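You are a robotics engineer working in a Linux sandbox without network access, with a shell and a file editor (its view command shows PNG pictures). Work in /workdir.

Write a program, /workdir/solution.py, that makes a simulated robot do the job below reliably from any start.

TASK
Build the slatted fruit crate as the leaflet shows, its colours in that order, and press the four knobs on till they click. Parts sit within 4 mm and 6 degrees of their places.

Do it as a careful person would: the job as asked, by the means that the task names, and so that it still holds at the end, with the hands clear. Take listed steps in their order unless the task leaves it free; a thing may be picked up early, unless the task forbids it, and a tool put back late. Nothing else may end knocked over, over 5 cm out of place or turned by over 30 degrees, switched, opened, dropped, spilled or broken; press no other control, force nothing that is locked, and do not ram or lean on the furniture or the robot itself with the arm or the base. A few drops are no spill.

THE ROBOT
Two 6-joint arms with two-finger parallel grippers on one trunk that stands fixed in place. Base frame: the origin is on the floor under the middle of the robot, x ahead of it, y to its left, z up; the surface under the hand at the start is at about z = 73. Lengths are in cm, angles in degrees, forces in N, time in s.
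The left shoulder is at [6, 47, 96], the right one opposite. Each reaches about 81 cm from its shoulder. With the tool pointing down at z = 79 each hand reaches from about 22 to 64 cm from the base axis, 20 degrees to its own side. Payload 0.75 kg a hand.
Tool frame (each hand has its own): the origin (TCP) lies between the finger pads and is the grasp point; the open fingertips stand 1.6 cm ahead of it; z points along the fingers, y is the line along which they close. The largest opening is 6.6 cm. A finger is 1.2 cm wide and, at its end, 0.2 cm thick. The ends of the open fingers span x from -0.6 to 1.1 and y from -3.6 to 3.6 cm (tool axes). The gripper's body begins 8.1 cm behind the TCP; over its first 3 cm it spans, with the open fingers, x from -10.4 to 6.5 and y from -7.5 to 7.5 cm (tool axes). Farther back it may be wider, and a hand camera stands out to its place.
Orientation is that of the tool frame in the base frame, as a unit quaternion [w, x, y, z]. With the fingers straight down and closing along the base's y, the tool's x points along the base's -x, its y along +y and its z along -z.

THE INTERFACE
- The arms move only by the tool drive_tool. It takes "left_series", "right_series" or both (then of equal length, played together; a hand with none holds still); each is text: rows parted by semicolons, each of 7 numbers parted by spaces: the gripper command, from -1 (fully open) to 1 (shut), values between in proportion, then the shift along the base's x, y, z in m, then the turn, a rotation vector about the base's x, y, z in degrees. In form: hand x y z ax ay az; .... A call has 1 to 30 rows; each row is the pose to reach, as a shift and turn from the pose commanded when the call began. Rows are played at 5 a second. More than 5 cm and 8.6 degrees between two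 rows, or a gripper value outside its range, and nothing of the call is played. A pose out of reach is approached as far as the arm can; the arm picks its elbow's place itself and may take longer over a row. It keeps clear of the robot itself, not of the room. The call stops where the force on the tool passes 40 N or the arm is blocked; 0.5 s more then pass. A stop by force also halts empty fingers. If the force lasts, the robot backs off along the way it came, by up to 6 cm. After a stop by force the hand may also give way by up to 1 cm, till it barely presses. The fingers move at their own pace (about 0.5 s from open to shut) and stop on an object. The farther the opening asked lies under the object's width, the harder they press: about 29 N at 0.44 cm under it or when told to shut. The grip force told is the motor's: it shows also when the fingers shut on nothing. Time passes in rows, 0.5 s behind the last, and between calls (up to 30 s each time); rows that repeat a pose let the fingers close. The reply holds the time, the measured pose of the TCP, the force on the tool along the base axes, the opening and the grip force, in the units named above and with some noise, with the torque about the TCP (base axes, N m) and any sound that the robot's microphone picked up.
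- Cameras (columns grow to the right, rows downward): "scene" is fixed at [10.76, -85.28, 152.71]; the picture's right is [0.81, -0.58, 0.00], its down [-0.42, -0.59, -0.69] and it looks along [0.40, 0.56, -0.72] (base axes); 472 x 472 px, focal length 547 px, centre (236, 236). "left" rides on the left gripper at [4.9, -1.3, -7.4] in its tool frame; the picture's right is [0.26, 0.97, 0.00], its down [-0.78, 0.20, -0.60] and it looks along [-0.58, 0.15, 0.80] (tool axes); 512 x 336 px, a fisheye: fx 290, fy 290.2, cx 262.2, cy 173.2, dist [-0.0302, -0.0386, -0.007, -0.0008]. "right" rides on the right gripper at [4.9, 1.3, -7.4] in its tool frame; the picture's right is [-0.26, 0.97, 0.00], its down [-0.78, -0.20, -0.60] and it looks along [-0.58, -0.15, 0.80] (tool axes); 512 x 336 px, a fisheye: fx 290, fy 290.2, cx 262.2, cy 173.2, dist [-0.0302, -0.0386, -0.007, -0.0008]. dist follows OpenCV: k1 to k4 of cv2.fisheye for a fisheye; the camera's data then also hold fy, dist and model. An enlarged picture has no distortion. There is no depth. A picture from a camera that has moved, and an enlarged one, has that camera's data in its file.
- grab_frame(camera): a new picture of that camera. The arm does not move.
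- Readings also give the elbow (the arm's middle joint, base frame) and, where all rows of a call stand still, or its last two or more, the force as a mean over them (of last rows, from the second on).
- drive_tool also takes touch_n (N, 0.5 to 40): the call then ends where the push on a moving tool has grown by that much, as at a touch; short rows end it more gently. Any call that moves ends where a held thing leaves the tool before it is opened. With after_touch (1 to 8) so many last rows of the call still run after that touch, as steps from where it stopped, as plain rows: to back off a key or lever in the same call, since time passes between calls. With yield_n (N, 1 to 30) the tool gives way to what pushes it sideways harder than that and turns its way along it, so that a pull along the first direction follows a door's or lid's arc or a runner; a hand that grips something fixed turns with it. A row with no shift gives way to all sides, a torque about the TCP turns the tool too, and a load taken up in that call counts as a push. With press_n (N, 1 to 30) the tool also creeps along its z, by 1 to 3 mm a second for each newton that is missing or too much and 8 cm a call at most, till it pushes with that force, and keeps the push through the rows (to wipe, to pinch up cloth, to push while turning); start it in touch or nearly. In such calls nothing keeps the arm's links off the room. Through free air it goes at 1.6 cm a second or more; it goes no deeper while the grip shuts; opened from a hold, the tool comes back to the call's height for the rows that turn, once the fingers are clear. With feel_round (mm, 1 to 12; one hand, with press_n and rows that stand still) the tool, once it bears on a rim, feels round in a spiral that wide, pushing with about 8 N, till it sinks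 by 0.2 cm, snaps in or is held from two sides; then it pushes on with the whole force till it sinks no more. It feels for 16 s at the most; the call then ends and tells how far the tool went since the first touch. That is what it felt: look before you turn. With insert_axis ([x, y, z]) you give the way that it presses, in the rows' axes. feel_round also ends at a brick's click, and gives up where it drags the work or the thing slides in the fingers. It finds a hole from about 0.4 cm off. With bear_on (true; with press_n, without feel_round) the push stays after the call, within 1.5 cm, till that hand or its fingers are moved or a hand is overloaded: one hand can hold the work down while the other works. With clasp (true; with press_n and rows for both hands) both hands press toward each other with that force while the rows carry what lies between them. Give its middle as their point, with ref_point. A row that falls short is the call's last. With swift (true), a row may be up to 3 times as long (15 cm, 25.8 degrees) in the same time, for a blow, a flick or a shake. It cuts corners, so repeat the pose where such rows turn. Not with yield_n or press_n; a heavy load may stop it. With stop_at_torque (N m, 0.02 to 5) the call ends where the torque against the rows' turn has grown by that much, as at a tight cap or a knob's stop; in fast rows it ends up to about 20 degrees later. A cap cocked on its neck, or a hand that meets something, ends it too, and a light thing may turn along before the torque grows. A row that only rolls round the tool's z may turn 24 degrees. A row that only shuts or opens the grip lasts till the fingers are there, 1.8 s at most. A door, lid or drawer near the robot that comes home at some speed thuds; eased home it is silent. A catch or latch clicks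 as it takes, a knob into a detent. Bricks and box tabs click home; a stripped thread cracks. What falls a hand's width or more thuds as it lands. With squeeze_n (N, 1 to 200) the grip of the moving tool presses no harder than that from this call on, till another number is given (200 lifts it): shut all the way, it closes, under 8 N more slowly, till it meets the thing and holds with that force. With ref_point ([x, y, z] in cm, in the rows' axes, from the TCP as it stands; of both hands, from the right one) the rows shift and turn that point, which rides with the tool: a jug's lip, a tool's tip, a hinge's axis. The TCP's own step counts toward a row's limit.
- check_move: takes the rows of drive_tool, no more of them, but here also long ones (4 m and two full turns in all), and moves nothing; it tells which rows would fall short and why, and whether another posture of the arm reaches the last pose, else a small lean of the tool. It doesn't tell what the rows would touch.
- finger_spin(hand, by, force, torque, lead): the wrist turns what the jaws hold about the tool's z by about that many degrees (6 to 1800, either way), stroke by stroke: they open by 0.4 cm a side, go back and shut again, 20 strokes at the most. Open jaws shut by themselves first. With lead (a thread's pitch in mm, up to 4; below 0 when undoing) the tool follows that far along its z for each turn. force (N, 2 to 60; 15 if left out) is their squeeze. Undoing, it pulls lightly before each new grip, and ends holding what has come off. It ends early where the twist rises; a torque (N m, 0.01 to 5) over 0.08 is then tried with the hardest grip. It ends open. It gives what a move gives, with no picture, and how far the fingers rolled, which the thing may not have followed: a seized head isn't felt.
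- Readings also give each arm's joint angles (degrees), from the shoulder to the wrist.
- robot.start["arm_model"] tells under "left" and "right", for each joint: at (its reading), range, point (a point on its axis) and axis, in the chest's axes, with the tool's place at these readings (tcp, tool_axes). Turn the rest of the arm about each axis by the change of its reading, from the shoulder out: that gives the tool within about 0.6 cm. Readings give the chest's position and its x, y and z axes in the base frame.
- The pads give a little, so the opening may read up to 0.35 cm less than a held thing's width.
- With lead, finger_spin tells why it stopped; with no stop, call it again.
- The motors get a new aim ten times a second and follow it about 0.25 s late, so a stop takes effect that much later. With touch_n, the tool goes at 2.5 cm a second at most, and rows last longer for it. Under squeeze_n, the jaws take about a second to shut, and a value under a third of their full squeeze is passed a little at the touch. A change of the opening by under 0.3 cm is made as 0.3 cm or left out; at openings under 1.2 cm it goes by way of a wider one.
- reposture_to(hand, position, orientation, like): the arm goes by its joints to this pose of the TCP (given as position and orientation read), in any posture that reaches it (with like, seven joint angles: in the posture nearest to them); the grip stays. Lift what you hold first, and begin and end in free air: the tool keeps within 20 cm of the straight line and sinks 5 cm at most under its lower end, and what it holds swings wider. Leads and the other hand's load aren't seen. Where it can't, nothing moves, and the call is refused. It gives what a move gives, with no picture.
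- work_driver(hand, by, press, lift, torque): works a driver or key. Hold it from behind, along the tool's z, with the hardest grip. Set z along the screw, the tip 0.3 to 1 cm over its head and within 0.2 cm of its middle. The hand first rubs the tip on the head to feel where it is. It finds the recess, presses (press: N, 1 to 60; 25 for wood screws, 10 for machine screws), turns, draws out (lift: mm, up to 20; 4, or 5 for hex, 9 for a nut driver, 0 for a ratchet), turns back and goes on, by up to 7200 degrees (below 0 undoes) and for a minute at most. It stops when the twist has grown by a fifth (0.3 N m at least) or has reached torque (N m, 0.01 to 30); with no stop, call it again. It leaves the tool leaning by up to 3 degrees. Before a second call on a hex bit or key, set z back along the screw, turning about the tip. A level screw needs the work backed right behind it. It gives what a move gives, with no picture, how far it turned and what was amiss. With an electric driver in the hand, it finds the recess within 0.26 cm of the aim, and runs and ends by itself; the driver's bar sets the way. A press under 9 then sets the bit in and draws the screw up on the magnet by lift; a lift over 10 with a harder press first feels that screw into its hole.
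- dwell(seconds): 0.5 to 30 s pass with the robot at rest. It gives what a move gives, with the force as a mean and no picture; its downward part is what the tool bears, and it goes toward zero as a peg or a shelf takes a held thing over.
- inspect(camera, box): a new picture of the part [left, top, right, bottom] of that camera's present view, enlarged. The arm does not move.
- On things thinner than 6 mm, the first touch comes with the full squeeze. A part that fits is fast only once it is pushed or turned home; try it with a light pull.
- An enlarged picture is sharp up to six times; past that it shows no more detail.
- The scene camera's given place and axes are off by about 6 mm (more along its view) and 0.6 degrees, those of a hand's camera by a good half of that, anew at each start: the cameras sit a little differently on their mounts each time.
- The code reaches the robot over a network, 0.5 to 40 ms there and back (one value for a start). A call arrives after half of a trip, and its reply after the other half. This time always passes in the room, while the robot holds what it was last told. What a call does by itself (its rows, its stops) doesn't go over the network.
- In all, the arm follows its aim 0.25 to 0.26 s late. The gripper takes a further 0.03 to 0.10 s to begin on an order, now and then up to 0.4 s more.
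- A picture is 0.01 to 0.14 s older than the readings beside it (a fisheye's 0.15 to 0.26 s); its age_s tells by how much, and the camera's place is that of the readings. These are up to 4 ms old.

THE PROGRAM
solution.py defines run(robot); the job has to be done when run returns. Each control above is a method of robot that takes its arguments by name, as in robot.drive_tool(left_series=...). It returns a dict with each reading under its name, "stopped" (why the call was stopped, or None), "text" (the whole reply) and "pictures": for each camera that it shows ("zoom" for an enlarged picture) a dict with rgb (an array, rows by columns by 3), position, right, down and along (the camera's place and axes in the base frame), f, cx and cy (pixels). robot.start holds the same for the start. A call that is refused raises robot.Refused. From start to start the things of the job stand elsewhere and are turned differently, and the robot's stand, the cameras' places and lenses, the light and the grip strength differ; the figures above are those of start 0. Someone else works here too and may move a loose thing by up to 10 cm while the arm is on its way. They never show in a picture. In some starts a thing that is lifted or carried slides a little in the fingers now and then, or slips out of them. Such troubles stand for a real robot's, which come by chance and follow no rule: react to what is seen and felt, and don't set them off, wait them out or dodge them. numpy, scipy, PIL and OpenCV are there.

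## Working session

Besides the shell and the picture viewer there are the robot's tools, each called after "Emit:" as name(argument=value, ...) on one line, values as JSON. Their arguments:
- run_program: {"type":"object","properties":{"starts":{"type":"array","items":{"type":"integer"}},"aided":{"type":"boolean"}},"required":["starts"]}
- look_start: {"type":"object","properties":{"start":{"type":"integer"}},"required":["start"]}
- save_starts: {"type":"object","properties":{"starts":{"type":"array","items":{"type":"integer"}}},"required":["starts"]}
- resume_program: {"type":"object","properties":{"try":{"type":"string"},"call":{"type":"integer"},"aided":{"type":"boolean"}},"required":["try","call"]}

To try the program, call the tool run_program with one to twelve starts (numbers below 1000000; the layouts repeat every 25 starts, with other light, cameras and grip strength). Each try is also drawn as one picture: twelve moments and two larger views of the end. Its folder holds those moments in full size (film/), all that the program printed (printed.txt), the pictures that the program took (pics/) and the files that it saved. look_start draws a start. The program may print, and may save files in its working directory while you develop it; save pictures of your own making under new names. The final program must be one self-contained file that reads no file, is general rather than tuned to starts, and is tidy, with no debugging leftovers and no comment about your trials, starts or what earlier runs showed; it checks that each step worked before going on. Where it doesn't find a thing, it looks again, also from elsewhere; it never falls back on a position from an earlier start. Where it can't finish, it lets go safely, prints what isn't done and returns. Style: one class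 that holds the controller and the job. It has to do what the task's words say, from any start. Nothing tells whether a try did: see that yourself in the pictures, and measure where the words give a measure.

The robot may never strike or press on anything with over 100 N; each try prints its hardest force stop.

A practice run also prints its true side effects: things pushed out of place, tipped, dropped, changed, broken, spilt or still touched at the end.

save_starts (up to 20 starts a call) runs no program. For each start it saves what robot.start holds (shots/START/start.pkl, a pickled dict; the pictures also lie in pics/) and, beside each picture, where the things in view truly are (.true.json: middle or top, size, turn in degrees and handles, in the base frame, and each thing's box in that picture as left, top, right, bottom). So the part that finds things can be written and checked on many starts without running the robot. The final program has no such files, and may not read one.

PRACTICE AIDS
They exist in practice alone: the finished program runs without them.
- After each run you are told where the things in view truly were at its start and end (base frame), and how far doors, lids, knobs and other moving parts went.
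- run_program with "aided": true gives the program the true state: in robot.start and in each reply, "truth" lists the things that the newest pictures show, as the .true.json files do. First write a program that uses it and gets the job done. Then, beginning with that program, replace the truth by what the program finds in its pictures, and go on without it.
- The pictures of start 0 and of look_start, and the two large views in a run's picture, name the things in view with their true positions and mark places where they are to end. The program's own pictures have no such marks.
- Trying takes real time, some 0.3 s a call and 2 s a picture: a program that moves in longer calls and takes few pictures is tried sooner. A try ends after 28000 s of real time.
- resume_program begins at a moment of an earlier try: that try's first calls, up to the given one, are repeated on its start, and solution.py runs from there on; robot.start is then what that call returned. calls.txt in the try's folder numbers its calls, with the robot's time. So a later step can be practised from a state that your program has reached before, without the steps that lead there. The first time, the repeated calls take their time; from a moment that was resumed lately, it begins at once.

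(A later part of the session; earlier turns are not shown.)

```bash
cd /workdir; cat src/d_see.py | tail -n +231
```

```text
    def fit(self, part, views, pose, doubt, reaches, noise=0.03):
        """Moves a part's shape onto its edges in the views, starting from a pose with this doubt (cm, degrees,
        along it, across and up). Returns the pose, the share of its outline that agrees, and how much of it was in view."""
        members = [(part, np.eye(4), noise)]
        if part is self.crate:
            members += [(other, other.seat, noise + 0.05) for other in self.parts if other.state == "built"]
        others, prior = [self.solids(member, pose[:3, 3]) for member, _, _ in members], pose
        level = np.kron(np.eye(2), about(0, roll_of(pose)))
        stiffness = level.T / (np.array(doubt) * [1, 1, 1, RAD, RAD, RAD]) ** 2 @ level
        for reach in reaches:
            found = [self.edge_shifts(member, pose @ seat, view, reach, around, play)
                     for (member, seat, play), around in zip(members, others) for view in views]
            found = [edges for edges in found if edges and len(edges.place)]
            if not found:
                return prior, 0.0, 0
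            place, across, shift, scale, spread, strength, outline = (
                np.concatenate([getattr(edges, name) for edges in found])
                for name in ("place", "across", "shift", "scale", "spread", "strength", "outline"))
            share = np.concatenate([np.full(len(edges.place), min(1, 30 / len(edges.place))) for edges in found])
            normal, lever = across @ pose[:3, :3], carry(inverse(pose), place)
            rows, step = np.c_[normal, np.cross(lever, normal)], np.zeros(6)
            drift = step_of(inverse(prior) @ pose)
            for blur in (reach / 2, reach / 4, reach / 8, reach / 8):
                weight = strength * share / spread ** 2 / (1 + ((rows @ step - shift) / np.hypot(spread, blur)) ** 2) ** 2
                step = np.linalg.solve(rows.T * weight @ rows + stiffness, rows.T * weight @ shift - stiffness @ drift)
            pose = pose @ step_frame(step)
        agrees = strength * np.exp(-((rows @ step - shift) / (2 * spread)) ** 2)
        weights = outline * np.minimum(scale, 25) * unit(normal[:, :2]).T ** 2
        return pose, float(np.prod((weights @ agrees + 5) / (weights.sum(1) + 20)) ** 0.5), int(outline.sum())

    # The map of the table

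    def top_view(self, views):
        """For each colour, the share of the views that show it in each cell just over the mat."""
        points = np.dstack([GRID, np.full(GRID.shape[:2], MAT + 0.25)])
        total = np.full(GRID.shape[:2], 1e-3, np.float32)
        shares = {name: 0 * total for name in list(HUES) + ["white"]}
        for view in views:
            colours, within = self.colours(view, points)
            way = points[within] - view.pose[:3, 3]
            colours = colours[within]
            weight = np.minimum(view.focal[0] / length(way), 10) * unit(way)[:, 2] ** 2
            weight *= ~gripper_black(colours)
            weight *= entry(view.masks, view.pose[:3, 3], points[within]).min(1, initial=9) > 1
            total[within] += weight
            for name in HUES:
                shares[name][within] += weight * likeness(colours, name)
            shares["white"][within] += weight * (colours.min(1) > 0.86 * colours.max(1))
        return {name: share / total for name, share in shares.items()}

    @staticmethod
    def footprint(centre, yaw, half, cells=GRID):
        local = (cells - centre) @ about(2, yaw)[:2, :2]
        return np.clip((half - abs(local)) / CELL + 0.5, 0, 1).prod(-1).astype(np.float32)

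    def match(self, share, half, yaws, rim=1.0):
        """For each cell, how well a rectangle there covers a share map while its rim does not, and at which yaw."""
        span = np.arange(-int((length(half) + rim) / CELL) - 1, int((length(half) + rim) / CELL) + 2) * CELL
        cells, scores = np.stack(np.meshgrid(span, span, indexing="ij"), -1), []
        for yaw in yaws:
            body, wider = (self.footprint(0, yaw, size, cells) for size in (half, half + rim))
            kernel = body / body.sum() - 0.5 * (wider - body) / (wider - body).sum()
            scores.append(cv2.filter2D(share, -1, kernel, borderType=cv2.BORDER_CONSTANT))
        return np.max(scores, 0), yaws[np.argmax(scores, 0)]

    def cover(self, thing, margin, pose=None):
        """The cells under a thing and within the margin round it."""
        pose = thing.pose if pose is None else pose
        flat = carry(pose, SHAPES[thing.kind].corners)[:, :2] @ about(2, yaw_of(pose))[:2, :2]
        centre = about(2, yaw_of(pose))[:2, :2] @ (flat.min(0) + flat.max(0)) / 2
        return self.footprint(centre, yaw_of(pose), np.ptp(flat, axis=0) / 2 + margin) > 0.5

    def ground(self, places, margin=0.0):
        on_mat = (abs((places[..., :2] - self.mat[:2, 3]) @ self.mat[:2, :2]) < MAT_HALF + margin).all(-1)
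        return np.where(on_mat, MAT, TABLE)

    def map_furniture(self, shares):
        scores, yaws = self.match(shares["white"] - shares["table"], MAT_HALF, np.arange(-12, 12.1, 0.5) * RAD, 3)
        centre, yaw = GRID.reshape(-1, 2)[scores.argmax()], yaws.flat[scores.argmax()]
        if scores.max() < 0.4:
            raise Setback("the mat is not in view")
        self.mat = frame(about(2, yaw), [*centre, MAT])
        top = np.maximum(shares["table"], self.footprint(centre, yaw, MAT_HALF + 0.5))
        self.table = cv2.morphologyEx(np.uint8(top > 0.5), cv2.MORPH_OPEN, np.ones((3, 3)))

    def map_floor(self):
        """The heights of table, mat and robot stand. What hides the table behind the mat is the leaning leaflet."""
        floor = np.where(GRID[..., 0] < 18.5, 84, self.ground(GRID, 0.9))
        local = (GRID - self.mat[:2, 3]) @ self.mat[:2, :2]
        hidden = (self.table == 0) & (local[..., 0] > MAT_HALF[0]) & (abs(local[..., 1]) < MAT_HALF[1])
        for thing in self.things():
            hidden &= ~self.cover(thing, 1.5)
        hidden = cv2.morphologyEx(np.uint8(hidden), cv2.MORPH_OPEN, np.ones((9, 9)))
        count, label, stats, _ = cv2.connectedComponentsWithStats(hidden)
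        if count > 1:
            outline = cv2.convexHull(GRID[label == 1 + stats[1:, 4].argmax()].astype(np.float32))[:, 0]
            sides = np.roll(outline, -1, 0) - outline
            facing = (abs(unit(sides)[:, 1]) > 0.8) & (outline[:, 0] + sides[:, 0] / 2 < outline[:, 0].mean())
            front = sides[(length(sides) * facing).argmax()]
            axes = about(2, wrap(np.arctan2(-front[0], front[1]), np.pi))[:2, :2]
            flat, cells = outline @ axes, GRID @ axes
            behind = (cells[..., 0] - flat[:, 0].min()) * (abs(cells[..., 1] - np.clip(cells[..., 1], flat[:, 1].min(), flat[:, 1].max())) < 1.5)
            floor = np.maximum(floor, TABLE + np.minimum(1.8 * behind, 27))
        self.floor = floor.astype(np.float32)
        _, label, stats, _ = cv2.connectedComponentsWithStats(cv2.morphologyEx(self.table, cv2.MORPH_OPEN, np.ones((9, 9))))
        low, high = np.percentile(GRID[label == 1 + stats[1:, 4].argmax()], [0.5, 99.5], axis=0)
        self.table = ((GRID > low + 1.5) & (GRID < high - 1.5)).all(-1)

    def recognise(self, part, centre, yaw, views):
        """Tries the ways in which a part can lie at this place and keeps the one that fits best."""
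        flat = frame(about(2, yaw), [*centre, self.ground(centre)])
        if part.kind == "crate":
            guesses = [(flat, (1, 1, 0.1, 0.5, 0.5, 5))]
        elif part.kind == "knob":
            guesses = [(shifted(flat, 1.1 * UP), (1, 1, 0.2, 1, 1, 1))]
            guesses += [(flat @ frame(about(2, way * RAD) @ about(0, 100 * RAD), 1.15 * UP), (1, 1, 0.4, 12, 3, 20))
                        for way in range(0, 360, 45)]
        else:
            ways = [(0, 0, 0.7), (30, 0, 0.9), (-30, 0, 0.9), (90, 0, 1.1)] if part.kind != "handle" else [
                (0, 0, 0.7)] + [(side * 97, side * off, 1.2) for side in (-1, 1) for off in (0, 1.7, 3.2)]
            guesses = [(flat @ frame(about(0, roll * RAD), [0, off, rise]), (1, 1, 0.5, 10, 3, 5)) for roll, off, rise in ways]
            if np.ptp(self.ground(carry(flat, SHAPES[part.kind].corners))) == 0:
                guesses.insert(0, (guesses[0][0], (1, 1, 0.03, 0.3, 0.2, 5)))
        views = sorted(views, key=lambda view: -self.worth(view, flat[:3, 3]))[:10]
        part.quality = -1
        for guess, doubt in guesses:
            pose, quality, _ = self.fit(part, views, guess, doubt, (1.0, 0.6, 0.4, 0.25, 0.25), 0.05)
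            if quality > part.quality + (0.005 if part.kind == "knob" and part.quality > 0 and lying(part.pose) else 0.06):
                part.pose, part.quality = knob_pose(pose) if part.kind == "knob" else pose, quality
            if part.quality > 0.82 and not lying(part.pose):
                break

    def relocate(self, part, views, doubt, guesses=(), least=0.35):
        """Corrects the pose of a part that should be where it was or at one of the guesses; tells whether it is there."""
        best, place = 0.0, part.pose[:3, 3]
        views = sorted(views, key=lambda view: -self.worth(view, place))[:10]
        for guess in (part.pose, *guesses):
            pose, quality, count = self.fit(part, views, guess, doubt, (0.9, 0.6, 0.35, 0.2, 0.15))
            if count >= 6 and quality > max(least, best + 0.08):
                part.pose, best = pose, quality
            if best > 0.72:
                break
        for other in self.parts if part is self.crate else []:
            if other.state in ON_POSTS:
                other.pose = part.pose @ other.seat
        return best > 0

    def worth(self, view, place):
        """How large a view shows a place; zero where it does not show it."""
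        shown = self.colours(view, place[None, None])[1].all() and entry(view.masks, view.pose[:3, 3], place).min(initial=9) > 1
        return shown * view.focal[0] / length(place - view.pose[:3, 3])

    def detect(self, kind, colour, count, share, views):
        """The best so many things of a kind on the table; each is added to the known parts as it is found."""
        size = np.ptp(SHAPES[kind].corners, axis=0)[:2]
        scores, yaws = self.match(share, size / 2 - 0.2 * (kind == "knob"), np.arange(0, 1 if kind == "knob" else 180, 3) * RAD)
        scores[~self.reachable_cells()] = 0
        found = []
        for _ in range(count + 7):
            if scores.max() < 0.25 or sum(part.quality > 0.5 for part in found) >= count:
                break
            centre, yaw = GRID.reshape(-1, 2)[scores.argmax()], yaws.flat[scores.argmax()]
            part = Record(kind=kind, colour=colour, state="loose")
            self.recognise(part, centre, yaw, views)
            scores[length(GRID - centre) < 2] = 0
            if part.quality > 0.5:
                scores[self.cover(part, 0.7)] = 0
            found.append(part)
        kept = []
        for part in sorted(found, key=lambda part: -part.quality):
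            own = self.cover(part, -0.3)
            if part.quality > 0.27 and not any((own & self.cover(other, -0.3)).sum() > 0.3 * own.sum() for other in kept):
                kept.append(part)
        return kept[:count]

    def reachable_cells(self):
        return np.min([length(GRID - arm.shoulder[:2]) for arm in (self.left, self.right)], 0) < 82

    def map_crate(self, shares, views):
        if self.crate and self.relocate(self.crate, views, (0.5, 0.5, 0.1, 0.3, 0.3, 3)):
            return
        crates = self.detect("crate", "wood", 1, shares["wood"], views)
        if not crates:
            raise Setback("the crate floor is not in view")
        if self.crate is None:
            self.crate = crates[0]
        ways = [crates[0].pose @ frame(about(2, way)) for way in (0, np.pi)]
        if not self.relocate(self.crate, views, (1, 1, 0.1, 0.5, 0.5, 5), ways):
            raise Setback("the crate is not in view")

    def map_seats(self, views):
        """Finds parts that are on the posts although they were not seen to get there."""
        step = next((step for step in STEPS if self.free_seats(step)), None)
        for seat in self.free_seats(step) if step else []:
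            place = self.crate.pose @ seat
            part = Record(kind=step.kind, colour=step.colour, pose=place, state="threaded", seat=seat)
            if self.relocate(part, views, (0.08, 0.08, 0.5, 2, 3, 0.5), self.perches(part), 0.6):
                miss = self.miss(part.pose, part.kind, seat)
                if miss[:, 2].min() > -0.5 and length(miss[:, :2]).max() < 0.4:
                    self.parts.append(part)

    def perches(self, part):
        """The poses of a part at all heights of its posts."""
        rises = np.arange(0, POST_TOP + 1 - part.seat[2, 3], 0.7)
        return shifted(self.crate.pose @ part.seat, np.outer(rises, UP))

    def map_parts(self, shares, views):
        """Finds all parts that are not built in."""
        needed = 2 * LEAFLET + 4 * [("knob", "red")]
        for kind, colour in dict.fromkeys(needed):
            count = needed.count((kind, colour)) - sum((part.kind, part.colour) == (kind, colour) for part in self.parts)
            if count:
                self.parts += self.detect(kind, colour, count, shares[colour] * ~self.cover(self.crate, 0.3), views)
```

```bash
cd /workdir; cat src/e_plan.py
```

```text
    # Planning

    def heights(self, margin, without=None):
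        """The height of what stands in each cell, with all things widened by the margin."""
        tops = np.zeros_like(self.floor)
        for thing in self.things():
            for piece in SHAPES[thing.kind].pieces if thing is not without and thing.state != "held" else []:
                corners = carry(thing.pose, piece)
                outline = cv2.convexHull(np.int32(np.stack(cells_of(corners)[::-1], -1)))
                tops = np.maximum(tops, cv2.fillConvexPoly(0 * tops, outline, float(corners[:, 2].max())))
        widening = cv2.getStructuringElement(cv2.MORPH_ELLIPSE, 2 * (2 * round(margin / CELL) + 1,))
        return np.maximum(cv2.dilate(tops, widening), self.floor)

    @staticmethod
    def room(points, tops):
        return (points[..., 2] - tops[cells_of(points)]).min(-1)

    def clearance(self, tools, opening, tops, body_tops=None):
        """How far the gripper stays over everything in each pose."""
        pads = carry(tools, FINGER_SKIN + np.multiply.outer(opening, FINGER_SIDE))
        body = self.room(carry(tools, BODY_SKIN), tops if body_tops is None else body_tops)
        return np.minimum(self.room(pads, tops), body)

    def grasps(self, arm, part, building):
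        """The best way to take a part for each way of holding it. Closing pads square up a part that they meet askew."""
        roll, on_side, hole = roll_of(part.pose), lying(part.pose), HOLE[part.kind]
        point, flips, width, height, depth = part.pose[:3, 3], (0, 180), 2.2, THICK, 0.55
        offsets = [CHOKE - hole] if building else hole * np.array([-0.8, -0.45, 0, 0.45, 0.8])
        pitches = (0, -10, -20) if building else (0, -12, 12, -24, 24, -36, 36, -48)
        leans, skews = ([0], [0]) if building else (range(-16, 17, 8), range(-32, 33, 8))
        if part.kind == "knob":
            offsets, leans, skews, roll, width, height, depth = [0], [0], [0], 0, 2.3, 0.6, 0.65
            flips = (-90, 90) if on_side else range(0, 360, 15)
            pitches = (0, -10, 10, -20, 20, -30) if building else (0, -15, 15, -30, 30, -42, 42, -50)
        elif on_side:
            roll, width, height = roll - np.sign(roll) * np.pi / 2, THICK, 2.2
            if part.kind == "handle":
                point, offsets, width, height = carry(part.pose, [0, 0, 3.5]), (-1.2, 0, 1.2), 1.2, 1.4
        offset, flip, pitch, lean, skew, play = combos(offsets, flips, pitches, leans, skews, (0.45, 0.75, 1.3))
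        point = point + np.outer(offset * np.cos(flip * RAD), part.pose[:3, 0])
        wrist, slant = about(2, flip * RAD) @ about(1, pitch * RAD) @ DOWN, about(2, skew * RAD) @ about(0, lean * RAD)
        tools, askew = pinching(about(2, yaw_of(part.pose)) @ slant @ wrist, point, depth), abs(lean * RAD - roll)
        opening = width + 2 * play
        if part.kind != "knob":
            pads = carry(pinching(slant @ wrist, np.zeros(3), depth), FINGER_SKIN)
            spread = (slant @ wrist)[:, 1:2, 1] * FINGER_SIDE[:, 1]
            clear = (width * np.cos(roll) + height * abs(np.sin(roll))) / 2 + play[:, None]
            needs = np.where(pads[..., 2] < height / 2 + 0.3, (clear * np.sign(spread) - pads[..., 1]) / spread, 0)
            one, other = needs.reshape(len(needs), 2, -1).max(2).T / 2
            tools, opening = shifted(tools, (other - one)[:, None] / 2 * tools[:, :3, 1]), one + other
        cost = (self.strain(arm, tools) + 0.015 * abs(pitch) + 0.07 * abs(skew) + 0.02 * abs(lean) + 3 * askew
                + 0.08 * abs(offset) + 0.05 * (offset > 0) + (0.2 + 0.02 * abs(skew)) * (play < 1) + 1.5 * (play < 0.5))
        for tool in self.botched:
            cost[(abs(tools - tool) * [6, 6, 6, 1]).max((1, 2)) < 1] += np.inf if building else 3
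        good = np.flatnonzero(np.isfinite(cost) & (askew < (0.1 if building else 0.6)) & (opening < OPEN))
        room = self.clearance(tools[good], opening[good], self.heights(0.6, part), self.heights(0.6))
        back = np.full(len(cost), 9.0)
        back[good] = np.clip(0.25 - room, 0, None) / -tools[good, 2, 2]
        bite = ((depth - back) * np.cos(pitch * RAD) + 0.4 * abs(np.sin(pitch * RAD))
                + (height * np.cos(askew) - width * np.sin(askew)) / 2)
        deeper = np.clip(0.6 - bite, 0, np.minimum(back, 0.3)) * (not building)
        back, bite = back - deeper, bite + deeper * np.cos(pitch * RAD)
        tools = shifted(tools, -back[:, None] * tools[:, :3, 2])
        closed = pinching(about(2, yaw_of(part.pose)) @ about(0, roll) @ wrist, point, depth - back)
        cost = np.where(bite > (0.6 if building else 0.2), cost + 8 * np.clip(0.8 - bite, 0, None), np.inf)
        variants = 3 * len(leans) * len(skews)
        best = np.arange(0, len(cost), variants) + cost.reshape(-1, variants).argmin(1)
        best = best[np.isfinite(cost[best])]
        return Record(tools=tools[best], holds=inverse(closed[best]) @ part.pose, opening=opening[best],
                      cost=cost[best], width=width)

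    def cheapest(self, arm, part, goals, costs, building, grasps=None):
        """The cheapest way for an arm to take a part and let go of it in one of the goal poses, if there is any."""
        grasps = grasps or self.grasps(arm, part, building)
        reverse, tops = inverse(grasps.holds), self.heights(0.6, part)
        wrists = carry(goals, reverse[:, :3, 3] - arm.links[2] * reverse[:, :3, 2])
        lowest = np.min([carry(goals, carry(reverse, corner))[..., 2] for corner in BODY[:, 1::2].reshape(-1, 3)], 0)
        pairs = np.argwhere((length(wrists - arm.shoulder) < REACH) & (lowest > self.ground(goals[:, None, :3, 3]) - 0.5))
        pairs = pairs[np.argsort(costs[pairs[:, 0]] + grasps.cost[pairs[:, 1]])][:40000]
        best = None
        for goal, grasp in (pairs[first:first + 800].T for first in range(0, len(pairs), 800)):
            cost = costs[goal] + grasps.cost[grasp]
            if best and best.cost < cost[0] + 0.5:
                break
            tools = goals[goal] @ reverse[grasp]
            rise = self.crate.pose[2, 3] + POST_TOP + 4.5 - goals[goal, 2, 3] if building else 2
            cost += np.maximum(self.strain(arm, tools), self.strain(arm, shifted(tools, np.multiply.outer(rise, UP))))
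            cost += 0.1 * building * np.clip(carry(inverse(tools), self.crate.pose[:3, 3])[:, 0] + 4, 0, None)
            good = np.flatnonzero(np.isfinite(cost))
            drop = np.zeros(len(cost))
            drop[good] = np.clip(0.1 - self.clearance(tools[good], grasps.width + 1.2, tops), 0, None)
            allowed = 0.6 if not building else 0.1 if part.kind == "knob" else 3.0
            cost = np.where(drop < allowed, cost + drop / allowed, np.inf)
            k = cost.argmin()
            if cost[k] < (best.cost if best else np.inf):
                best = Record(arm=arm, part=part, cost=cost[k], number=goal[k], goal=goals[goal[k]], width=grasps.width,
                              tool=grasps.tools[grasp[k]], hold=grasps.holds[grasp[k]], opening=grasps.opening[grasp[k]])
        return best

    def spots(self, part, aside):
        """Free places for a part: the poses in which it is let go, those in which it comes to rest, and their costs."""
        knob = part.kind == "knob"
        x, y, yaw = combos(np.arange(25, 64, 1.5), np.arange(-74, 20, 1.5), np.arange(0, 360, 15) * RAD)
        places = frame(about(2, yaw), np.c_[x, y, self.ground(np.c_[x, y])])
        taken = self.reserved | (self.heights(0, part) > MAT + 0.2) | self.cover(self.crate, 1.5)
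        under = cells_of(carry(places, spine_of(part.kind)))
        space, mat = depth_in(~taken)[under], self.ground(GRID) == MAT
        firm = np.where(places[:, 2, 3:] == MAT, depth_in(mat)[under] + np.r_[9, 9, 7 * [1], 9, 9], depth_in(~mat)[under])
        brink = depth_in(self.table)[under]
        space = np.minimum(space, firm + 0.4) * (brink > 3)
        keep = space.min(1) > (5.5 if lying(part.pose) and not knob else 3.4)
        places, space, brink = places[keep], np.minimum(space[keep], 7).mean(1), brink[keep].min(1)
        flat = shifted(places, -SHAPES[part.kind].corners[:, 2].min() * UP)
        ready, tops = np.full(len(flat), np.inf), self.heights(1.0, part)
        for pitch in (0, -10, -20):
            tools = flat @ pinching(about(1, pitch * RAD) @ DOWN, [0 if knob else CHOKE - HOLE[part.kind], 0, 0], 0.3)
            strain = self.strain(self.right, shifted(tools, 0.7 * unit(tools[:, :3, 3] - self.right.shoulder))) - 0.04 * pitch
            for part_of in np.array_split(np.flatnonzero(np.isfinite(strain) & np.isinf(ready)), 12):
                ready[part_of] = np.where(self.clearance(tools[part_of], 3.8, tops) > 0, strain[part_of], np.inf)
        far = 7 + 0.3 * abs(length(places[:, :2, 3] - self.right.shoulder[:2]) - 38)
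        costs = 0.015 * length(places[:, :3, 3] - part.pose[:3, 3]) + 0.3 * np.clip(8 - brink, 0, None)
        if aside:
            costs += 0.7 * space + 2 * (places[:, 1, 3] > -22) * (not knob)
        else:
            costs -= 0.3 * space
        ways = [(0, 0, np.minimum(ready, far))]
        if lying(part.pose):
            roll = roll_of(part.pose) / RAD
            leans = {"knob": (0, 10, 20), "handle": (16, 20)}.get(part.kind, (45,))
            ways = [(np.sign(roll) * lean, 0, ways[0][2] + 0.03 * lean) for lean in leans] + [(roll, roll, far + 9)]
        poses = []
        for rolls in zip(*((held, rest) for held, rest, _ in ways)):
            turned = about(0, np.array(rolls) * RAD)
            rise = -(SHAPES[part.kind].corners @ turned[:, 2].T).min(0)
            poses.append((places @ frame(turned, np.outer(rise, UP))[:, None]).reshape(-1, 4, 4))
        return poses[0], poses[1], np.concatenate([costs + extra for _, _, extra in ways])

    def plan_move(self, parts, aside=False):
        """The cheapest way to lay one of the parts where the right hand takes it better."""
        plans = []
        for part in parts:
            goals, rests, costs = self.spots(part, aside)
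            for plan in filter(None, (self.cheapest(arm, part, goals, costs, False) for arm in (self.right, self.left))):
                plan.rest, plan.aside = rests[plan.number], aside
                plans.append(plan)
        return min(plans, key=lambda plan: plan.cost, default=None)

    def plan_press(self, part, point):
        """The right tool's easiest pose with the tips of its shut fingers on a point of a part."""
        yaw, pitch = combos(range(0, 360, 15), range(-30, 31, 10))
        tools = pinching(about(2, yaw * RAD) @ about(1, pitch * RAD) @ DOWN, point, 0)
        room = self.clearance(shifted(tools, 0.5 * UP), 0.0, self.heights(0.4, part))
        swing = length(turn_of(tools[:, :3, :3] @ self.tool(self.right)[:3, :3].T))
        cost = self.strain(self.right, tools) + 0.06 * abs(pitch) + 0.3 * swing + 3 * np.clip(0.8 - room, 0, None)
        if np.isinf(cost.min()):
            raise Setback("the crate is out of reach")
        return tools[cost.argmin()]

    def plan_pull(self, stuck):
        """The way of the crate floor to where the right hand reaches all posts upright and the middle stays free
        for passing parts on, and the parts that crowd it."""
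        loose, start = [part for part in self.parts if part.state == "loose"], self.crate.pose
        x, y, swing = combos(np.arange(30, 53, 1.5), np.arange(-35, -13, 1.5), np.arange(-40, 41, 10) * RAD)
        steps = np.vstack([np.zeros(3), np.c_[x - start[0, 3], y - start[1, 3], swing]])
        paths = steps[:, None] * np.linspace(0, 1, 9)[:, None]
        paths = frame(about(2, paths[..., 2]) @ start[:3, :3], start[:3, 3] + paths * [1, 1, 0])
        posts, back, moved = carry(paths[:, -1], POSTS), inverse(paths), steps.any(1)
        second, farthest = np.sort(length(posts[..., :2] - self.right.shoulder[:2]))[:, 2:].T
        overhang = (abs(carry(inverse(self.mat), posts)[..., :2]) - MAT_HALF).max((1, 2))
        excess = np.array([farthest - 54, farthest - 59, second - 54, overhang + 1.5, posts[..., 1].max(1) + 12])
        cost = [0.6, 6, 3, 4, 0.6] @ np.clip(excess, 0, None) + 0.03 * length(steps[:, :2]) + 2 * abs(steps[:, 2]) + 6 * moved
        cost += 60 * (self.floor[cells_of(carry(paths, 1.2 * POSTS))] > MAT + 0.1)[:, 1:].any((1, 2)) * moved
        crowding = []
        for part in loose:
            local = carry(back, carry(part.pose, spine_of(part.kind)))[..., :2]
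            apart = length(np.clip(abs(local) - [10.9, 7.9], 0, None)).min(-1) - 1.1
            swept = (apart < np.minimum(1.5, apart[:, :1] - 0.2)).any(1)
            margin = 12 if lying(part.pose) else {"handle": 6, "knob": 4.5}.get(part.kind, 2.5)
            crowding.append(swept | (apart[:, -1] < margin) & moved)
            cost += crowding[-1] * (0.7 if part.kind == "knob" else 1.3) + 40 * swept * any(part is other for other in stuck)
        for best in np.argsort(cost)[:60]:
            grip = self.plan_crate_grip(paths[best]) if moved[best] else np.eye(4)
            if grip is not None:
                return Record(path=paths[best], grip=grip, needed=moved[best],
                              crowd=[part for part, near in zip(loose, crowding) if near[best]])
        raise Setback("the crate floor cannot be gripped")

    def plan_crate_grip(self, path):
        """The right tool's pose in the crate's frame, with the fingers round one of the floor's beams."""
        side, offset, flip, pitch, lean = combos((-1, 1), np.arange(-10, 10.1, 1), (0, 180), range(-40, 41, 10), range(-30, 31, 10))
        grips = pinching(about(0, lean * RAD) @ about(2, flip * RAD) @ about(1, pitch * RAD) @ DOWN,
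                         np.c_[offset, side * POST_Y, 1.3 + 0 * side], 0.3)
        cost = self.strain(self.right, path[::4, None] @ grips).max(0) + 0.08 * abs(lean) + 0.02 * abs(pitch) + 0.05 * abs(offset)
        good = np.flatnonzero(np.isfinite(cost))
        room = self.clearance(path[0] @ grips[good], 4.2, self.heights(0.3), self.heights(0.7))
        cost = np.where(room > -0.35, cost[good] + 3 * np.clip(0.1 - room, 0, None), np.inf)
        if np.isfinite(cost).any():
            return shifted(grips[good[cost.argmin()]], max(0, 0.1 - room[cost.argmin()]) * UP)
```

```bash
cd /workdir; cat src/f_hand.py src/g_job.py
```

```text
    # Surveying

    def tour(self, stride):
        """Pictures of the whole table from every so many of the hands' viewpoints, and from the scene camera."""
        views, side = [], self.robot.start["pictures"]["scene"]["position"][1]
        for arm in (self.left, self.right):
            for number, (x, y, z, *angles) in enumerate(VIEWPOINTS[arm.hand][::stride]):
                yaw, pitch, roll = np.array(angles) * RAD
                self.visit(arm, frame(about(2, yaw) @ about(1, pitch) @ about(0, roll) @ DOWN, [x, y, z]), OPEN)
                views.append(self.look(arm))
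                arm.drag = np.clip(self.now[arm.hand + "_ft_force"][2], arm.drag, 12)
                if number == 0 and (side > 0) == (arm is self.left):
                    views += [self.scene_tile(left, top) for left in (0, 157, 314) for top in (0, 157, 314)]
        return views

    def scene_tile(self, left, top):
        reply = self.robot.inspect(camera="scene", box=[left, top, left + 157, top + 157])
        return self.new_view(reply["pictures"]["zoom"], None)

    def survey(self, stride):
        """Maps everything anew; the first survey also calibrates the arms and the cameras."""
        first = self.crate is None
        views = self.tour(1 if first else stride)
        if first:
            self.calibrate(views)
            self.balance_white(views)
        shares = self.top_view(views)
        if first:
            self.map_furniture(shares)
        self.parts = [part for part in self.parts if part.state in ON_POSTS]
        self.map_crate(shares, views)
        self.map_seats(views)
        self.map_parts(shares, views)
        if first:
            self.map_floor()
        for part in self.parts:
            if (part.kind, part.state) == ("knob", "loose") and (lying(part.pose) or part.quality < 0.78):
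                self.study(part, views)

    def study(self, knob, views):
        """Looks at a knob closely from several sides, to see which way its bore points."""
        place, tops = knob.pose[:3, 3], self.heights(2.0)
        tools = frame(about(2, np.arange(0, 360, 60) * RAD) @ DOWN, place) @ frame(place=[4, 0, -9])
        free = [np.isfinite(self.strain(arm, tools)) & (self.clearance(tools, OPEN, tops) > 2) for arm in (self.right, self.left)]
        arm, free = max(zip((self.right, self.left), free), key=lambda pair: pair[1].sum())
        close = []
        for tool in tools[free][:4]:
            self.visit(arm, tool, OPEN)
            close.append(self.enlarge(self.look(arm), place, 2.5))
        for _ in range(2):
            self.recognise(knob, place[:2], 0.0, close if len(close) > 1 else close + views)
            for view in close:
                seen = self.fit(knob, [view], knob.pose, (0.2, 0.2, 0.05, 0.1, 0.1, 0.1), (0.3, 0.2))[0]
                view.pose = shifted(view.pose, (knob.pose - seen)[:3, 3])

    def confirm(self, part, view, doubt, guesses=(), least=0.3):
        if part.kind == "knob":
            view, least = self.enlarge(view, part.pose[:3, 3], 2.5), 0.55
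        if not self.relocate(part, [view], doubt, guesses, least):
            raise Setback(f"the {part.colour} {part.kind} part is not where it should be")

    def check_hold(self, arm, view, least):
        """Measures how the held part sits in the fingers, in which it may have slid or drooped."""
        part, pads, hold = arm.load, frame(place=[0.42, 0, 1]), squared(arm.hold, arm.nominal)
        part.pose = view.tool @ hold
        if part.kind == "knob":
            self.confirm(part, view, (0.4, 0.4, 0.3, 0.3, 0.3, 0.3))
        else:
            droops, slides = combos((0, -6, 6, -13, 13), (0, -1, 1))[:, 1:]
            guesses = view.tool @ pads @ frame(about(1, droops * RAD)) @ inverse(pads) @ hold
            self.confirm(part, view, (0.5, 0.12, 0.4, 1.5, 3, 0.7), guesses @ frame(place=np.outer(slides, [1, 0, 0])), least)
        arm.hold = inverse(view.tool) @ part.pose

    # Handling

    def pick(self, plan):
        arm, part = plan.arm, plan.part
        grasp = inverse(part.pose) @ plan.tool
        self.visit(arm, self.raised(arm, plan.tool, 5.5), plan.opening)
        self.confirm(part, self.look(arm), (0.5, 0.5, 0.25, 1.5, 0.4, 3), part.pose @ SLIDES, 0.5)
        arm.source = part.pose @ grasp
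        height = self.sink(arm, arm.source, (3.2, 1.8, 0.9, 0.4, 0.1, 0))
        if height > 0.9 or abs(self.grip(arm, 0) - plan.width) > 0.6:
            self.botched.append(arm.source)
            raise Setback(f"the fingers missed the {part.colour} {part.kind} part")
        arm.load, part.state = part, "held"
        arm.hold = arm.nominal = inverse(shifted(arm.source, height * UP)) @ arm.source @ plan.hold
        self.lift(arm, 1.5, 4, pace=0.5)
        self.check_hold(arm, self.look(arm), 0.3)

    def release(self, arm, state):
        arm.load.state, arm.load = state, None
        self.grip(arm, max(self.now[arm.hand + "_opening"] + 1.4, 2.6))

    def put(self, arm, tool):
        self.visit(arm, self.raised(arm, tool, 3.5))
        self.sink(arm, tool, (1.8, 0.9, 0.4, 0.1))
        self.release(arm, "loose")

    def move(self, plan):
        """Takes a part and lays it on the best free place that the hold allows."""
        arm, part = plan.arm, plan.part
        goals, rests, costs = self.spots(part, plan.aside)
        self.pick(plan)
        grasp = Record(tools=[None], holds=arm.hold[None], opening=[None], cost=np.zeros(1), width=plan.width)
        plan = self.cheapest(arm, part, goals, costs, False, grasp)
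        if plan is None:
            raise Setback(f"the {part.colour} {part.kind} part cannot be laid down as it is held")
        tool = plan.goal @ inverse(arm.hold)
        self.put(arm, shifted(tool, max(0.1, 0.2 - self.clearance(tool, plan.width + 1.2, self.heights(0))) * UP))
        part.pose = rests[plan.number]
        if abs(roll_of(plan.goal) - roll_of(part.pose)) > 0.1:
            tool = self.tool(arm)
            self.lead(arm, shifted(tool, tool[:3, 2] * [-4, -4, 0] + 0.3 * UP), 0.4)
        self.lift(arm, 2.5, 5.5)
        self.confirm(part, self.look(arm), (0.7, 0.7, 0.1, 2, 0.5, 4), part.pose @ SLIDES, 0.4)

    def pull(self, pull):
        """Slides the crate floor along a path, holding one of its beams."""
        arm = self.right
        self.visit(arm, self.raised(arm, self.crate.pose @ pull.grip, 6), 4.2)
        self.confirm(self.crate, self.look(arm), (0.5, 0.5, 0.2, 0.2, 0.2, 3))
        if self.sink(arm, self.crate.pose @ pull.grip, (3.2, 1.8, 0.9, 0.4, 0.1, 0)) > 0.6:
            raise Setback("the fingers did not get round the crate floor's beam")
        if abs(self.grip(arm, 0, squeeze_n=20) - 2.4) > 0.7:
            raise Setback("the fingers missed the crate floor")
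        for end in pull.path[1:]:
            self.lead(arm, end @ pull.grip, 0.4)
        self.crate.pose = pull.path[-1]
        self.grip(arm, 4.2, squeeze_n=200)
        self.lift(arm, 3, 6, 9, 12)
        self.confirm(self.crate, self.look(arm), (1, 1, 0.05, 0.2, 0.2, 5))

    # Building

    def sight(self, arm):
        """Measures the held part, if any, and the crate in one picture."""
        view = self.look(arm)
        if arm.load:
            self.check_hold(arm, view, 0.5)
        self.confirm(self.crate, view, (0.3, 0.3, 0.1, 0.25, 0.25, 1.5))
        return view

    def miss(self, pose, kind, seat):
        """Where the holes of a part in this pose are, measured from their seat, in the base's axes."""
        holes = spine_of(kind)[::10]
        return carry(pose, holes) - carry(self.crate.pose @ seat, holes)

    def aim_at(self, arm, seat, rise):
        return shifted(self.crate.pose @ seat, rise * UP) @ inverse(arm.hold)

    def engage(self, arm, seat, tips):
        """Sets the held part on its posts, not so deep that it could jam; tells whether they have come through."""
        part, depth = arm.load, max(1.0, 0.15 * HOLE[arm.load.kind])
        self.lead(arm, self.aim_at(arm, seat, tips + 3.3))
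        self.sight(arm)
        goal = self.aim_at(arm, seat, tips)
        for rise in (2.2, 1.4, 0.9, 0.6, 0.45, 0.35, 0.3, 0.25):
            self.sink(arm, goal, [rise])
            if rise < 0.7 and length(self.miss(self.tool(arm) @ arm.hold, part.kind, seat)[:, :2]).max() < 0.09:
                break
        self.sink(arm, goal, np.linspace(0.1, -depth, 4), 6)
        self.sight(arm)
        miss = self.miss(part.pose, part.kind, seat)
        return miss[:, 2].max() < tips - depth / 2 and length(miss[:, :2]).max() < 0.5

    def thread(self, arm, seat):
        """Brings the held part down its posts and lets go; tells whether it has stuck on the way."""
        part = arm.load
        tips = POST_TOP - SHAPES[part.kind].corners[:, 2].min() - seat[2, 3]
        self.clicked = False
        self.visit(arm, self.aim_at(arm, seat, tips + 5))
        for _ in range(3):
            if self.engage(arm, seat, tips):
                break
            self.lead(arm, [self.aim_at(arm, seat, tips + rise) for rise in (0.3, 1.5, 4.5)], 0.5)
        else:
            raise Setback(f"the {part.colour} {part.kind} part does not go onto the posts")
        part.state, part.seat, place = "threaded", seat, self.crate.pose @ seat
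        height = self.miss(part.pose, part.kind, seat)[:, 2].mean()
        goal = shifted(frame(about(2, yaw_of(part.pose) - yaw_of(place)) @ place[:3, :3], part.pose[:3, 3]), -height * UP)
        goal = goal @ inverse(arm.hold)
        lowest = max(0.15, 0.2 - self.clearance(goal, 3.6, self.heights(0.6, part)))
        if part.kind != "knob":
            height = self.sink(arm, goal, np.linspace(height, lowest, int(abs(height - lowest) / 1.1) + 2)[1:], 6)
        self.release(arm, "threaded")
        self.lift(arm, *np.linspace(0, max(6, tips + 3 - height), 5)[1:])
        self.check_seat(part, self.sight(arm))
        return height > lowest + 0.6

    def check_seat(self, part, view):
        """Measures how high each end of a threaded part is over its seat."""
        part.pose = self.crate.pose @ part.seat
        play = 0.3 if part.kind == "knob" else 0.06
        part.state = "loose"
        self.confirm(part, view, (play, play, 0.5, 1, 3, 0.3), self.perches(part)[1:])
        miss = self.miss(part.pose, part.kind, part.seat)
        if length(miss[:, :2]).max() > 0.8:
            raise Setback(f"the {part.colour} {part.kind} part is off its posts")
        part.state = "threaded"
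        return miss[:, 2]

    def press(self, part, end, force):
        """Presses on one end of a threaded part with shut fingers; tells how high over its seat that end stays."""
        arm, top = self.right, [end * max(0, HOLE[part.kind] - CHOKE), 0, SHAPES[part.kind].corners[:, 2].max()]
        seated = self.crate.pose @ part.seat
        stance, clear = inverse(seated) @ self.plan_press(part, carry(seated, top)), POST_TOP + 5.5 - part.seat[2, 3]
        self.visit(arm, self.raised(arm, seated @ stance, clear), 3.6)
        if part.kind == "knob":
            self.check_seat(part, self.look(arm))
            seated = shifted(seated, (part.pose - seated)[:3, 3] * [1, 1, 0])
        else:
            self.sight(arm)
            seated = self.crate.pose @ part.seat
        self.grip(arm, 0)
        rises = np.r_[np.arange(clear - 2, 1.3, -1.1), 1.1, 0.7, 0.4, 0.1, -0.2, 14 * [-0.5]]
        height = self.sink(arm, seated @ stance, rises, force)
        self.lift(arm, *np.linspace(0, clear - height, 5)[1:])
        self.grip(arm, 3.6)
        return height

    def settle(self, part, stuck):
        """Makes sure that a threaded part is home: a knob is pressed till it clicks, a slat where it has stuck."""
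        heights = self.miss(part.pose, part.kind, part.seat)[:, 2]
        if part.kind == "knob":
            for force in (22, 27, 29):
                if not self.clicked:
                    self.press(part, 0, force)
                    self.check_seat(part, self.look(self.right))
            self.silent_knobs += not self.clicked
        elif stuck or heights.max() > 0.6:
            for force in (10, 14, 18):
                felt = max(self.press(part, end, force) for end in 2 * np.argsort(-heights) - 1)
                heights = self.check_seat(part, self.sight(self.right))
                if felt < 0.6 or heights.max() < 0.3:
                    break
            else:
                raise Setback(f"the {part.colour} {part.kind} part does not go down")
        part.state, part.pose = "built", self.crate.pose @ part.seat

    def recover(self):
        """Gets both hands empty and clear of the work; what they hold goes back to where it came from."""
        self.reserved[:] = False
        self.clicked = False
        for arm in (self.right, self.left):
            if arm.parked:
                continue
            if arm.load and arm.load.state == "held" and self.grip(arm, 0) > 0.6:
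                self.botched.append(arm.source)
                self.lift(arm, 1.5, 4, pace=0.5)
                self.put(arm, shifted(arm.source, 0.3 * UP))
            elif arm.load:
                self.release(arm, arm.load.state)
            self.grip(arm, min(OPEN, max(3.6, arm.opening)), squeeze_n=200)
            self.lift(arm, 2, 5)
    # The job

    def place_crate(self):
        """Clears a way for the crate floor and draws it to where it is built."""
        stuck = []
        for _ in range(6):
            pull = self.plan_pull(stuck)
            if not pull.needed:
                break
            corridor = np.any([self.cover(self.crate, 0, pose) for pose in pull.path], 0)
            for part in sorted(pull.crowd, key=lambda part: (part.kind == "knob", part.pose[1, 3])):
                if not any(part is other for other in stuck):
                    self.reserved = corridor | self.cover(self.crate, 0.5 if part.kind == "short" else 4, pull.path[-1])
                    plan = self.plan_move([part], aside=True)
                    if plan is None:
                        stuck.append(part)
                        break
                    self.move(plan)
            else:
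                self.pull(pull)
                stuck = []
        self.reserved[:] = False

    def free_seats(self, step):
        taken = [part.seat[:3, 3] for part in self.parts if part.state in ON_POSTS]
        return [seat for seat in step.seats if all(length(seat[:3, 3] - place) > 1 for place in taken)]

    def complete(self, step):
        """Fills the seats of one step of the leaflet."""
        for _ in range(14):
            seats = self.free_seats(step)
            if not seats:
                return
            turns = np.arange(0, 360, 15 if step.kind == "knob" else 180) * RAD
            seats = (np.array(seats)[:, None] @ frame(about(2, turns))).reshape(-1, 4, 4)
            parts = [part for part in self.parts if (part.kind, part.colour, part.state) == (step.kind, step.colour, "loose")]
            plans = [self.cheapest(self.right, part, self.crate.pose @ seats, np.zeros(len(seats)), True)
                     for part in parts if not lying(part.pose)]
            plan = min(filter(None, plans), key=lambda plan: plan.cost, default=None)
            if plan:
                self.pick(plan)
                self.settle(plan.part, self.thread(self.right, seats[plan.number]))
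                continue
            plan = self.plan_move(parts)
            if plan is None:
                raise Setback(f"no {step.colour} {step.kind} part can be reached")
            self.move(plan)
        raise Setback("the parts do not come within reach")

    def progress(self):
        return sum(part.state == "built" for part in self.parts)

    def work(self, stride):
        """Looks at everything anew and goes on from the state in which it finds the crate."""
        self.recover()
        self.survey(stride)
        for part in self.parts:
            if part.state == "threaded":
                self.settle(part, True)
        if not self.progress():
            self.place_crate()
        for step in STEPS:
            self.complete(step)

    def withdraw(self):
        for _ in range(3):
            try:
                self.recover()
                self.park(self.right)
                self.park(self.left)
                return
            except (Setback, self.robot.Refused):
                continue

    def build(self):
        """Starts anew after each setback, as long as the crate keeps growing, and tells what is left undone."""
        setbacks, trouble = 0, None
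        while setbacks < 10:
            before = self.progress()
            try:
                self.work(2 - (setbacks > 1))
                break
            except (Setback, self.robot.Refused) as error:
                setbacks, trouble = 1 + setbacks * (self.progress() == before), error
        self.withdraw()
        missing = [f"{len(self.free_seats(step))} {step.colour} {step.kind}" for step in STEPS if self.free_seats(step)]
        if missing:
            print(f"Not done: these parts are not on the crate: {', '.join(missing)}; {trouble}.")
        if self.silent_knobs:
            print(f"Not sure: {self.silent_knobs} of the knobs were pressed hard but not heard to click.")


def run(robot):
    CrateBuilder(robot).build()
```

```bash
cd /workdir; cat dev/hook.py dev/ed.py dev/build.sh dev/m1.py; cat dev/dry.py | head -120
```

```text
# ---- dev instrumentation (never part of the final program)
import pickle, time, traceback, os
np.set_printoptions(precision=2, suppress=True, linewidth=200)
LOG = open('log.txt', 'w'); FITS = []; CALLS = [0]
def log(*w): print(*w, file=LOG, flush=True)
class Counting:
    def __init__(s, r): s.r = r; s.start = r.start; s.Refused = r.Refused
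    def __getattr__(s, n):
        f = getattr(s.r, n)
        def g(**k):
            CALLS[0] += 1; r = f(**k)
            if n == 'drive_tool' or n == 'dwell':
                ex = {a: b for a, b in r.items() if a not in s.start and a not in ('pictures', 'truth', 'text') and b and 'joints allow' not in a and 'mean' not in a}
                if ex: log('   !reply', ex)
            return r
        return g
def state(m): return pickle.dumps({k: v for k, v in m.__dict__.items() if k not in ('robot', 'now')})
def wrap_method(name, before=None, after=None):
    f = getattr(CrateBuilder, name)
    def g(m, *a, **k):
        if before: before(m, *a, **k)
        r = f(m, *a, **k)
        if after: after(m, r, *a, **k)
        return r
    setattr(CrateBuilder, name, g)
_fit = CrateBuilder.fit
def fit(m, part, views, pose, doubt, reaches, *a):
    r = _fit(m, part, views, pose, doubt, reaches, *a)
    if len(views) <= 2:
        d = step_of(inverse(pose) @ r[0]) / [1, 1, 1, RAD, RAD, RAD]
        things = [Record(**{k: v for k, v in t.__dict__.items()}) for t in m.things()]
        me = [i for i, t in enumerate(m.things()) if t is part]
        FITS.append(dict(things=things, me=me[0] if me else None, kind=part.kind, colour=part.colour, views=views, pose=pose, doubt=doubt, reaches=reaches, out=r, balance=m.balance))
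        log(f'   fit#{len(FITS)-1} {part.kind} {part.state} q {r[1]:.2f} n {r[2]} d', d)
    return r
CrateBuilder.fit = fit
def T(m): return f"[{CALLS[0]} t{m.now['time']:.0f}]"
def b_pick(m, pl):
    t = pl.tool; log(T(m), 'pick', pl.arm.hand, pl.part.kind, pl.part.colour, pl.part.pose[:3, 3], 'roll %.0f z' % (roll_of(pl.part.pose) / RAD), t[:3, 2], 'off %.1f cost %.1f' % (inverse(pl.hold)[0, 3], pl.cost))
wrap_method('pick', b_pick)
wrap_method('put', lambda m, arm, goal, *a: log(T(m), 'put', goal[:3, 3], goal[:3, 2]))
wrap_method('pull', lambda m, p: log(T(m), 'pull', p.path[0][:2, 3], p.path[-1][:2, 3], '%.0f %.0f' % (yaw_of(p.path[0]) / RAD, yaw_of(p.path[-1]) / RAD), p.grip[:3, 3], p.grip[:3, 2]))
wrap_method('thread', lambda m, arm, seat: log(T(m), 'thread', seat[:3, 3]))
wrap_method('press', lambda m, p, end, force: log(T(m), 'press', p.kind, end, force), lambda m, r, *a: log('   pressed %.2f' % r, m.clicked))
wrap_method('sink', None, lambda m, r, *a, **k: log('   sink -> %.2f' % r))
wrap_method('settle', lambda m, p, stuck: log(T(m), 'settle', p.kind, p.colour, 'stuck' if stuck else ''))
wrap_method('check_seat', None, lambda m, r, *a: log('   seat', r))
wrap_method('engage', None, lambda m, r, *a: log('   engaged', r))
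wrap_method('recover', lambda m: log(T(m), 'recover'))
wrap_method('study', None, lambda m, r, k, *a: log(T(m), 'study', k.pose[:3, 3], k.pose[:3, 2], '%.2f' % k.quality))
_init = Setback.__init__
def s_init(s, w): _init(s, w); log('[%d] SETBACK' % CALLS[0], w, '<'.join(f.name for f in traceback.extract_stack()[::-1] if f.name not in ('g', 's_init'))[:70])
Setback.__init__ = s_init
wrap_method('grip', None, lambda m, r, arm, o, **k: log('   grip', round(o, 1), r, m.now[arm.hand + '_finger_force']))
def a_lead(m, r, arm, poses, *a, **k):
    g = np.reshape(poses, (-1, 4, 4))[-1]; t = m.tool(arm)
    log('     lead z %.2f err' % g[2, 3], t[:3, 3] - g[:3, 3], turn_of(t[:3, :3] @ g[:3, :3].T) / RAD, 'F', np.array(m.now[arm.hand + '_ft_force']))
wrap_method('lead', None, a_lead)
wrap_method('miss', None, lambda m, r, *a: log('   miss', r.ravel()))
def a_survey(m, r, *a):
    log(T(m), 'survey', len(m.parts), 'mat', m.mat[:2, 3], 'crate', m.crate.pose[:2, 3], 'minq %.2f' % min(getattr(p, 'quality', 1) for p in m.parts), 'built', sum(p.state == 'built' for p in m.parts))
wrap_method('survey', None, a_survey)
def a_tour(m, views, *a): pickle.dump((m.__dict__ | dict(robot=None, now=None), views), open('views%d.pkl' % CALLS[0], 'wb'))
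wrap_method('tour', None, a_tour)
def checkpoint(m, *a): open('state%d.pkl' % CALLS[0], 'wb').write(state(m))
wrap_method('complete', checkpoint); wrap_method('place_crate', checkpoint); wrap_method('recover', checkpoint)
def run(robot):
    robot = Counting(robot); t0 = time.time()
    if RESUME:
        m = CrateBuilder.__new__(CrateBuilder); m.__dict__ = pickle.load(open(RESUME, 'rb')); m.robot, m.now = robot, robot.start
        CALLS[0] = int(RESUME.split('state')[-1][:-4])
    else: m = CrateBuilder(robot)
    try: main(m)
    except Exception as e:
        log(' < '.join(f'{f.name}:{f.lineno}' for f in traceback.extract_tb(e.__traceback__)[::-1] if f.name != 'g'), repr(e)); print('FAILED', T(m), repr(e))
    print('built', sum(p.state == 'built' for p in m.parts), T(m), 'real %.0f' % (time.time() - t0))
    open('last.pkl', 'wb').write(state(m)); pickle.dump(FITS, open('fits.pkl', 'wb'))
def edit(p,*pairs):
    p='/workdir/'+p; s=open(p).read()
    for a,b in pairs:
        if isinstance(a,tuple): i=s.index(a[0]); a=s[i:s.index(a[1],i) if a[1] else None]
        assert s.count(a)==1,(p,a,s.count(a)); s=s.replace(a,b)
    open(p,'w').write(s)
#!/bin/bash
# usage: build.sh [main.py [state.pkl]]   (no argument: the final program)
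cd /workdir; cat src/[a-p]_*.py > solution.py
if [ -n "$1" ]; then echo "RESUME = '$2'" >> solution.py; cat dev/hook.py $1 >> solution.py; fi
python -m py_compile solution.py && wc -l solution.py
def main(m):
    m.build()
# kinematic dry run of the planner on a stored map
exec(open('/workdir/dev/top.py').read().split("if __name__")[0])
def desc(m,pl):
    t=pl.tool; h=inverse(pl.hold); tg=pl.goal@h
    return '%s %s/%s from %s tilt %2.0f off %4.1f -> %s yaw %4.0f roll %3.0f tilt %2.0f cost %.1f'%(pl.arm.hand[0],pl.part.kind,pl.part.colour,pl.part.pose[:2,3].round(),np.degrees(np.arccos(-t[2,2])),h[0,3],pl.goal[:2,3].round(),yaw_of(pl.goal)/RAD,roll_of(pl.goal)/RAD,np.degrees(np.arccos(np.clip(-tg[2,2],-1,1))),pl.cost)
ims=[]; V='-v' in sys.argv
for s in [a for a in sys.argv[1:] if a!='-v']:
    d,views,st=pickle.load(open(f'/tmp/map{s}.pkl','rb')); m=CrateBuilder.__new__(CrateBuilder); m.__dict__=d
    t0=time.time(); moves=[]
    def move(pl):
        moves.append(pl)
        if V or pl.cost>7: print('  move',desc(m,pl))
        pl.part.pose=pl.rest
    m.move=move
    def pull(p):
        g,p=p.grip,p.path; print('  pull',p[0][:2,3],p[-1][:2,3],'yaw %.0f->%.0f'%(yaw_of(p[0])/RAD,yaw_of(p[-1])/RAD),'far %.1f'%length(carry(p[-1],POSTS)[:,:2]-m.right.shoulder[:2]).max(),'grip',g[:3,3],g[:3,2],'after',len(moves)); m.crate.pose=p[-1]
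    m.pull=pull
    print('start',s)
    try:
        m.place_crate(); ims.append(topmap(m,title=s))
        def pick(pl):
            if V or pl.cost>3: print('  build',desc(m,pl))
            m.cur=pl.part
        def thread(arm,seat):
            m.cur.state,m.cur.seat,m.cur.pose='built',seat,m.crate.pose@seat
        m.pick,m.thread,m.settle=pick,thread,lambda *a:None
        for step in STEPS: m.complete(step)
    except Setback as e: print('  SETBACK',e); ims.append(topmap(m,title=s+' fail'))
    print('  moves',len(moves),'time %.0f'%(time.time()-t0))
ims+=[0*ims[0]]*(-len(ims)%3); cv2.imwrite('/tmp/m.png',cv2.resize(np.vstack([np.hstack(ims[i:i+3]) for i in range(0,len(ims),3)]),None,fx=.62,fy=.62,interpolation=cv2.INTER_AREA)[...,::-1])
```

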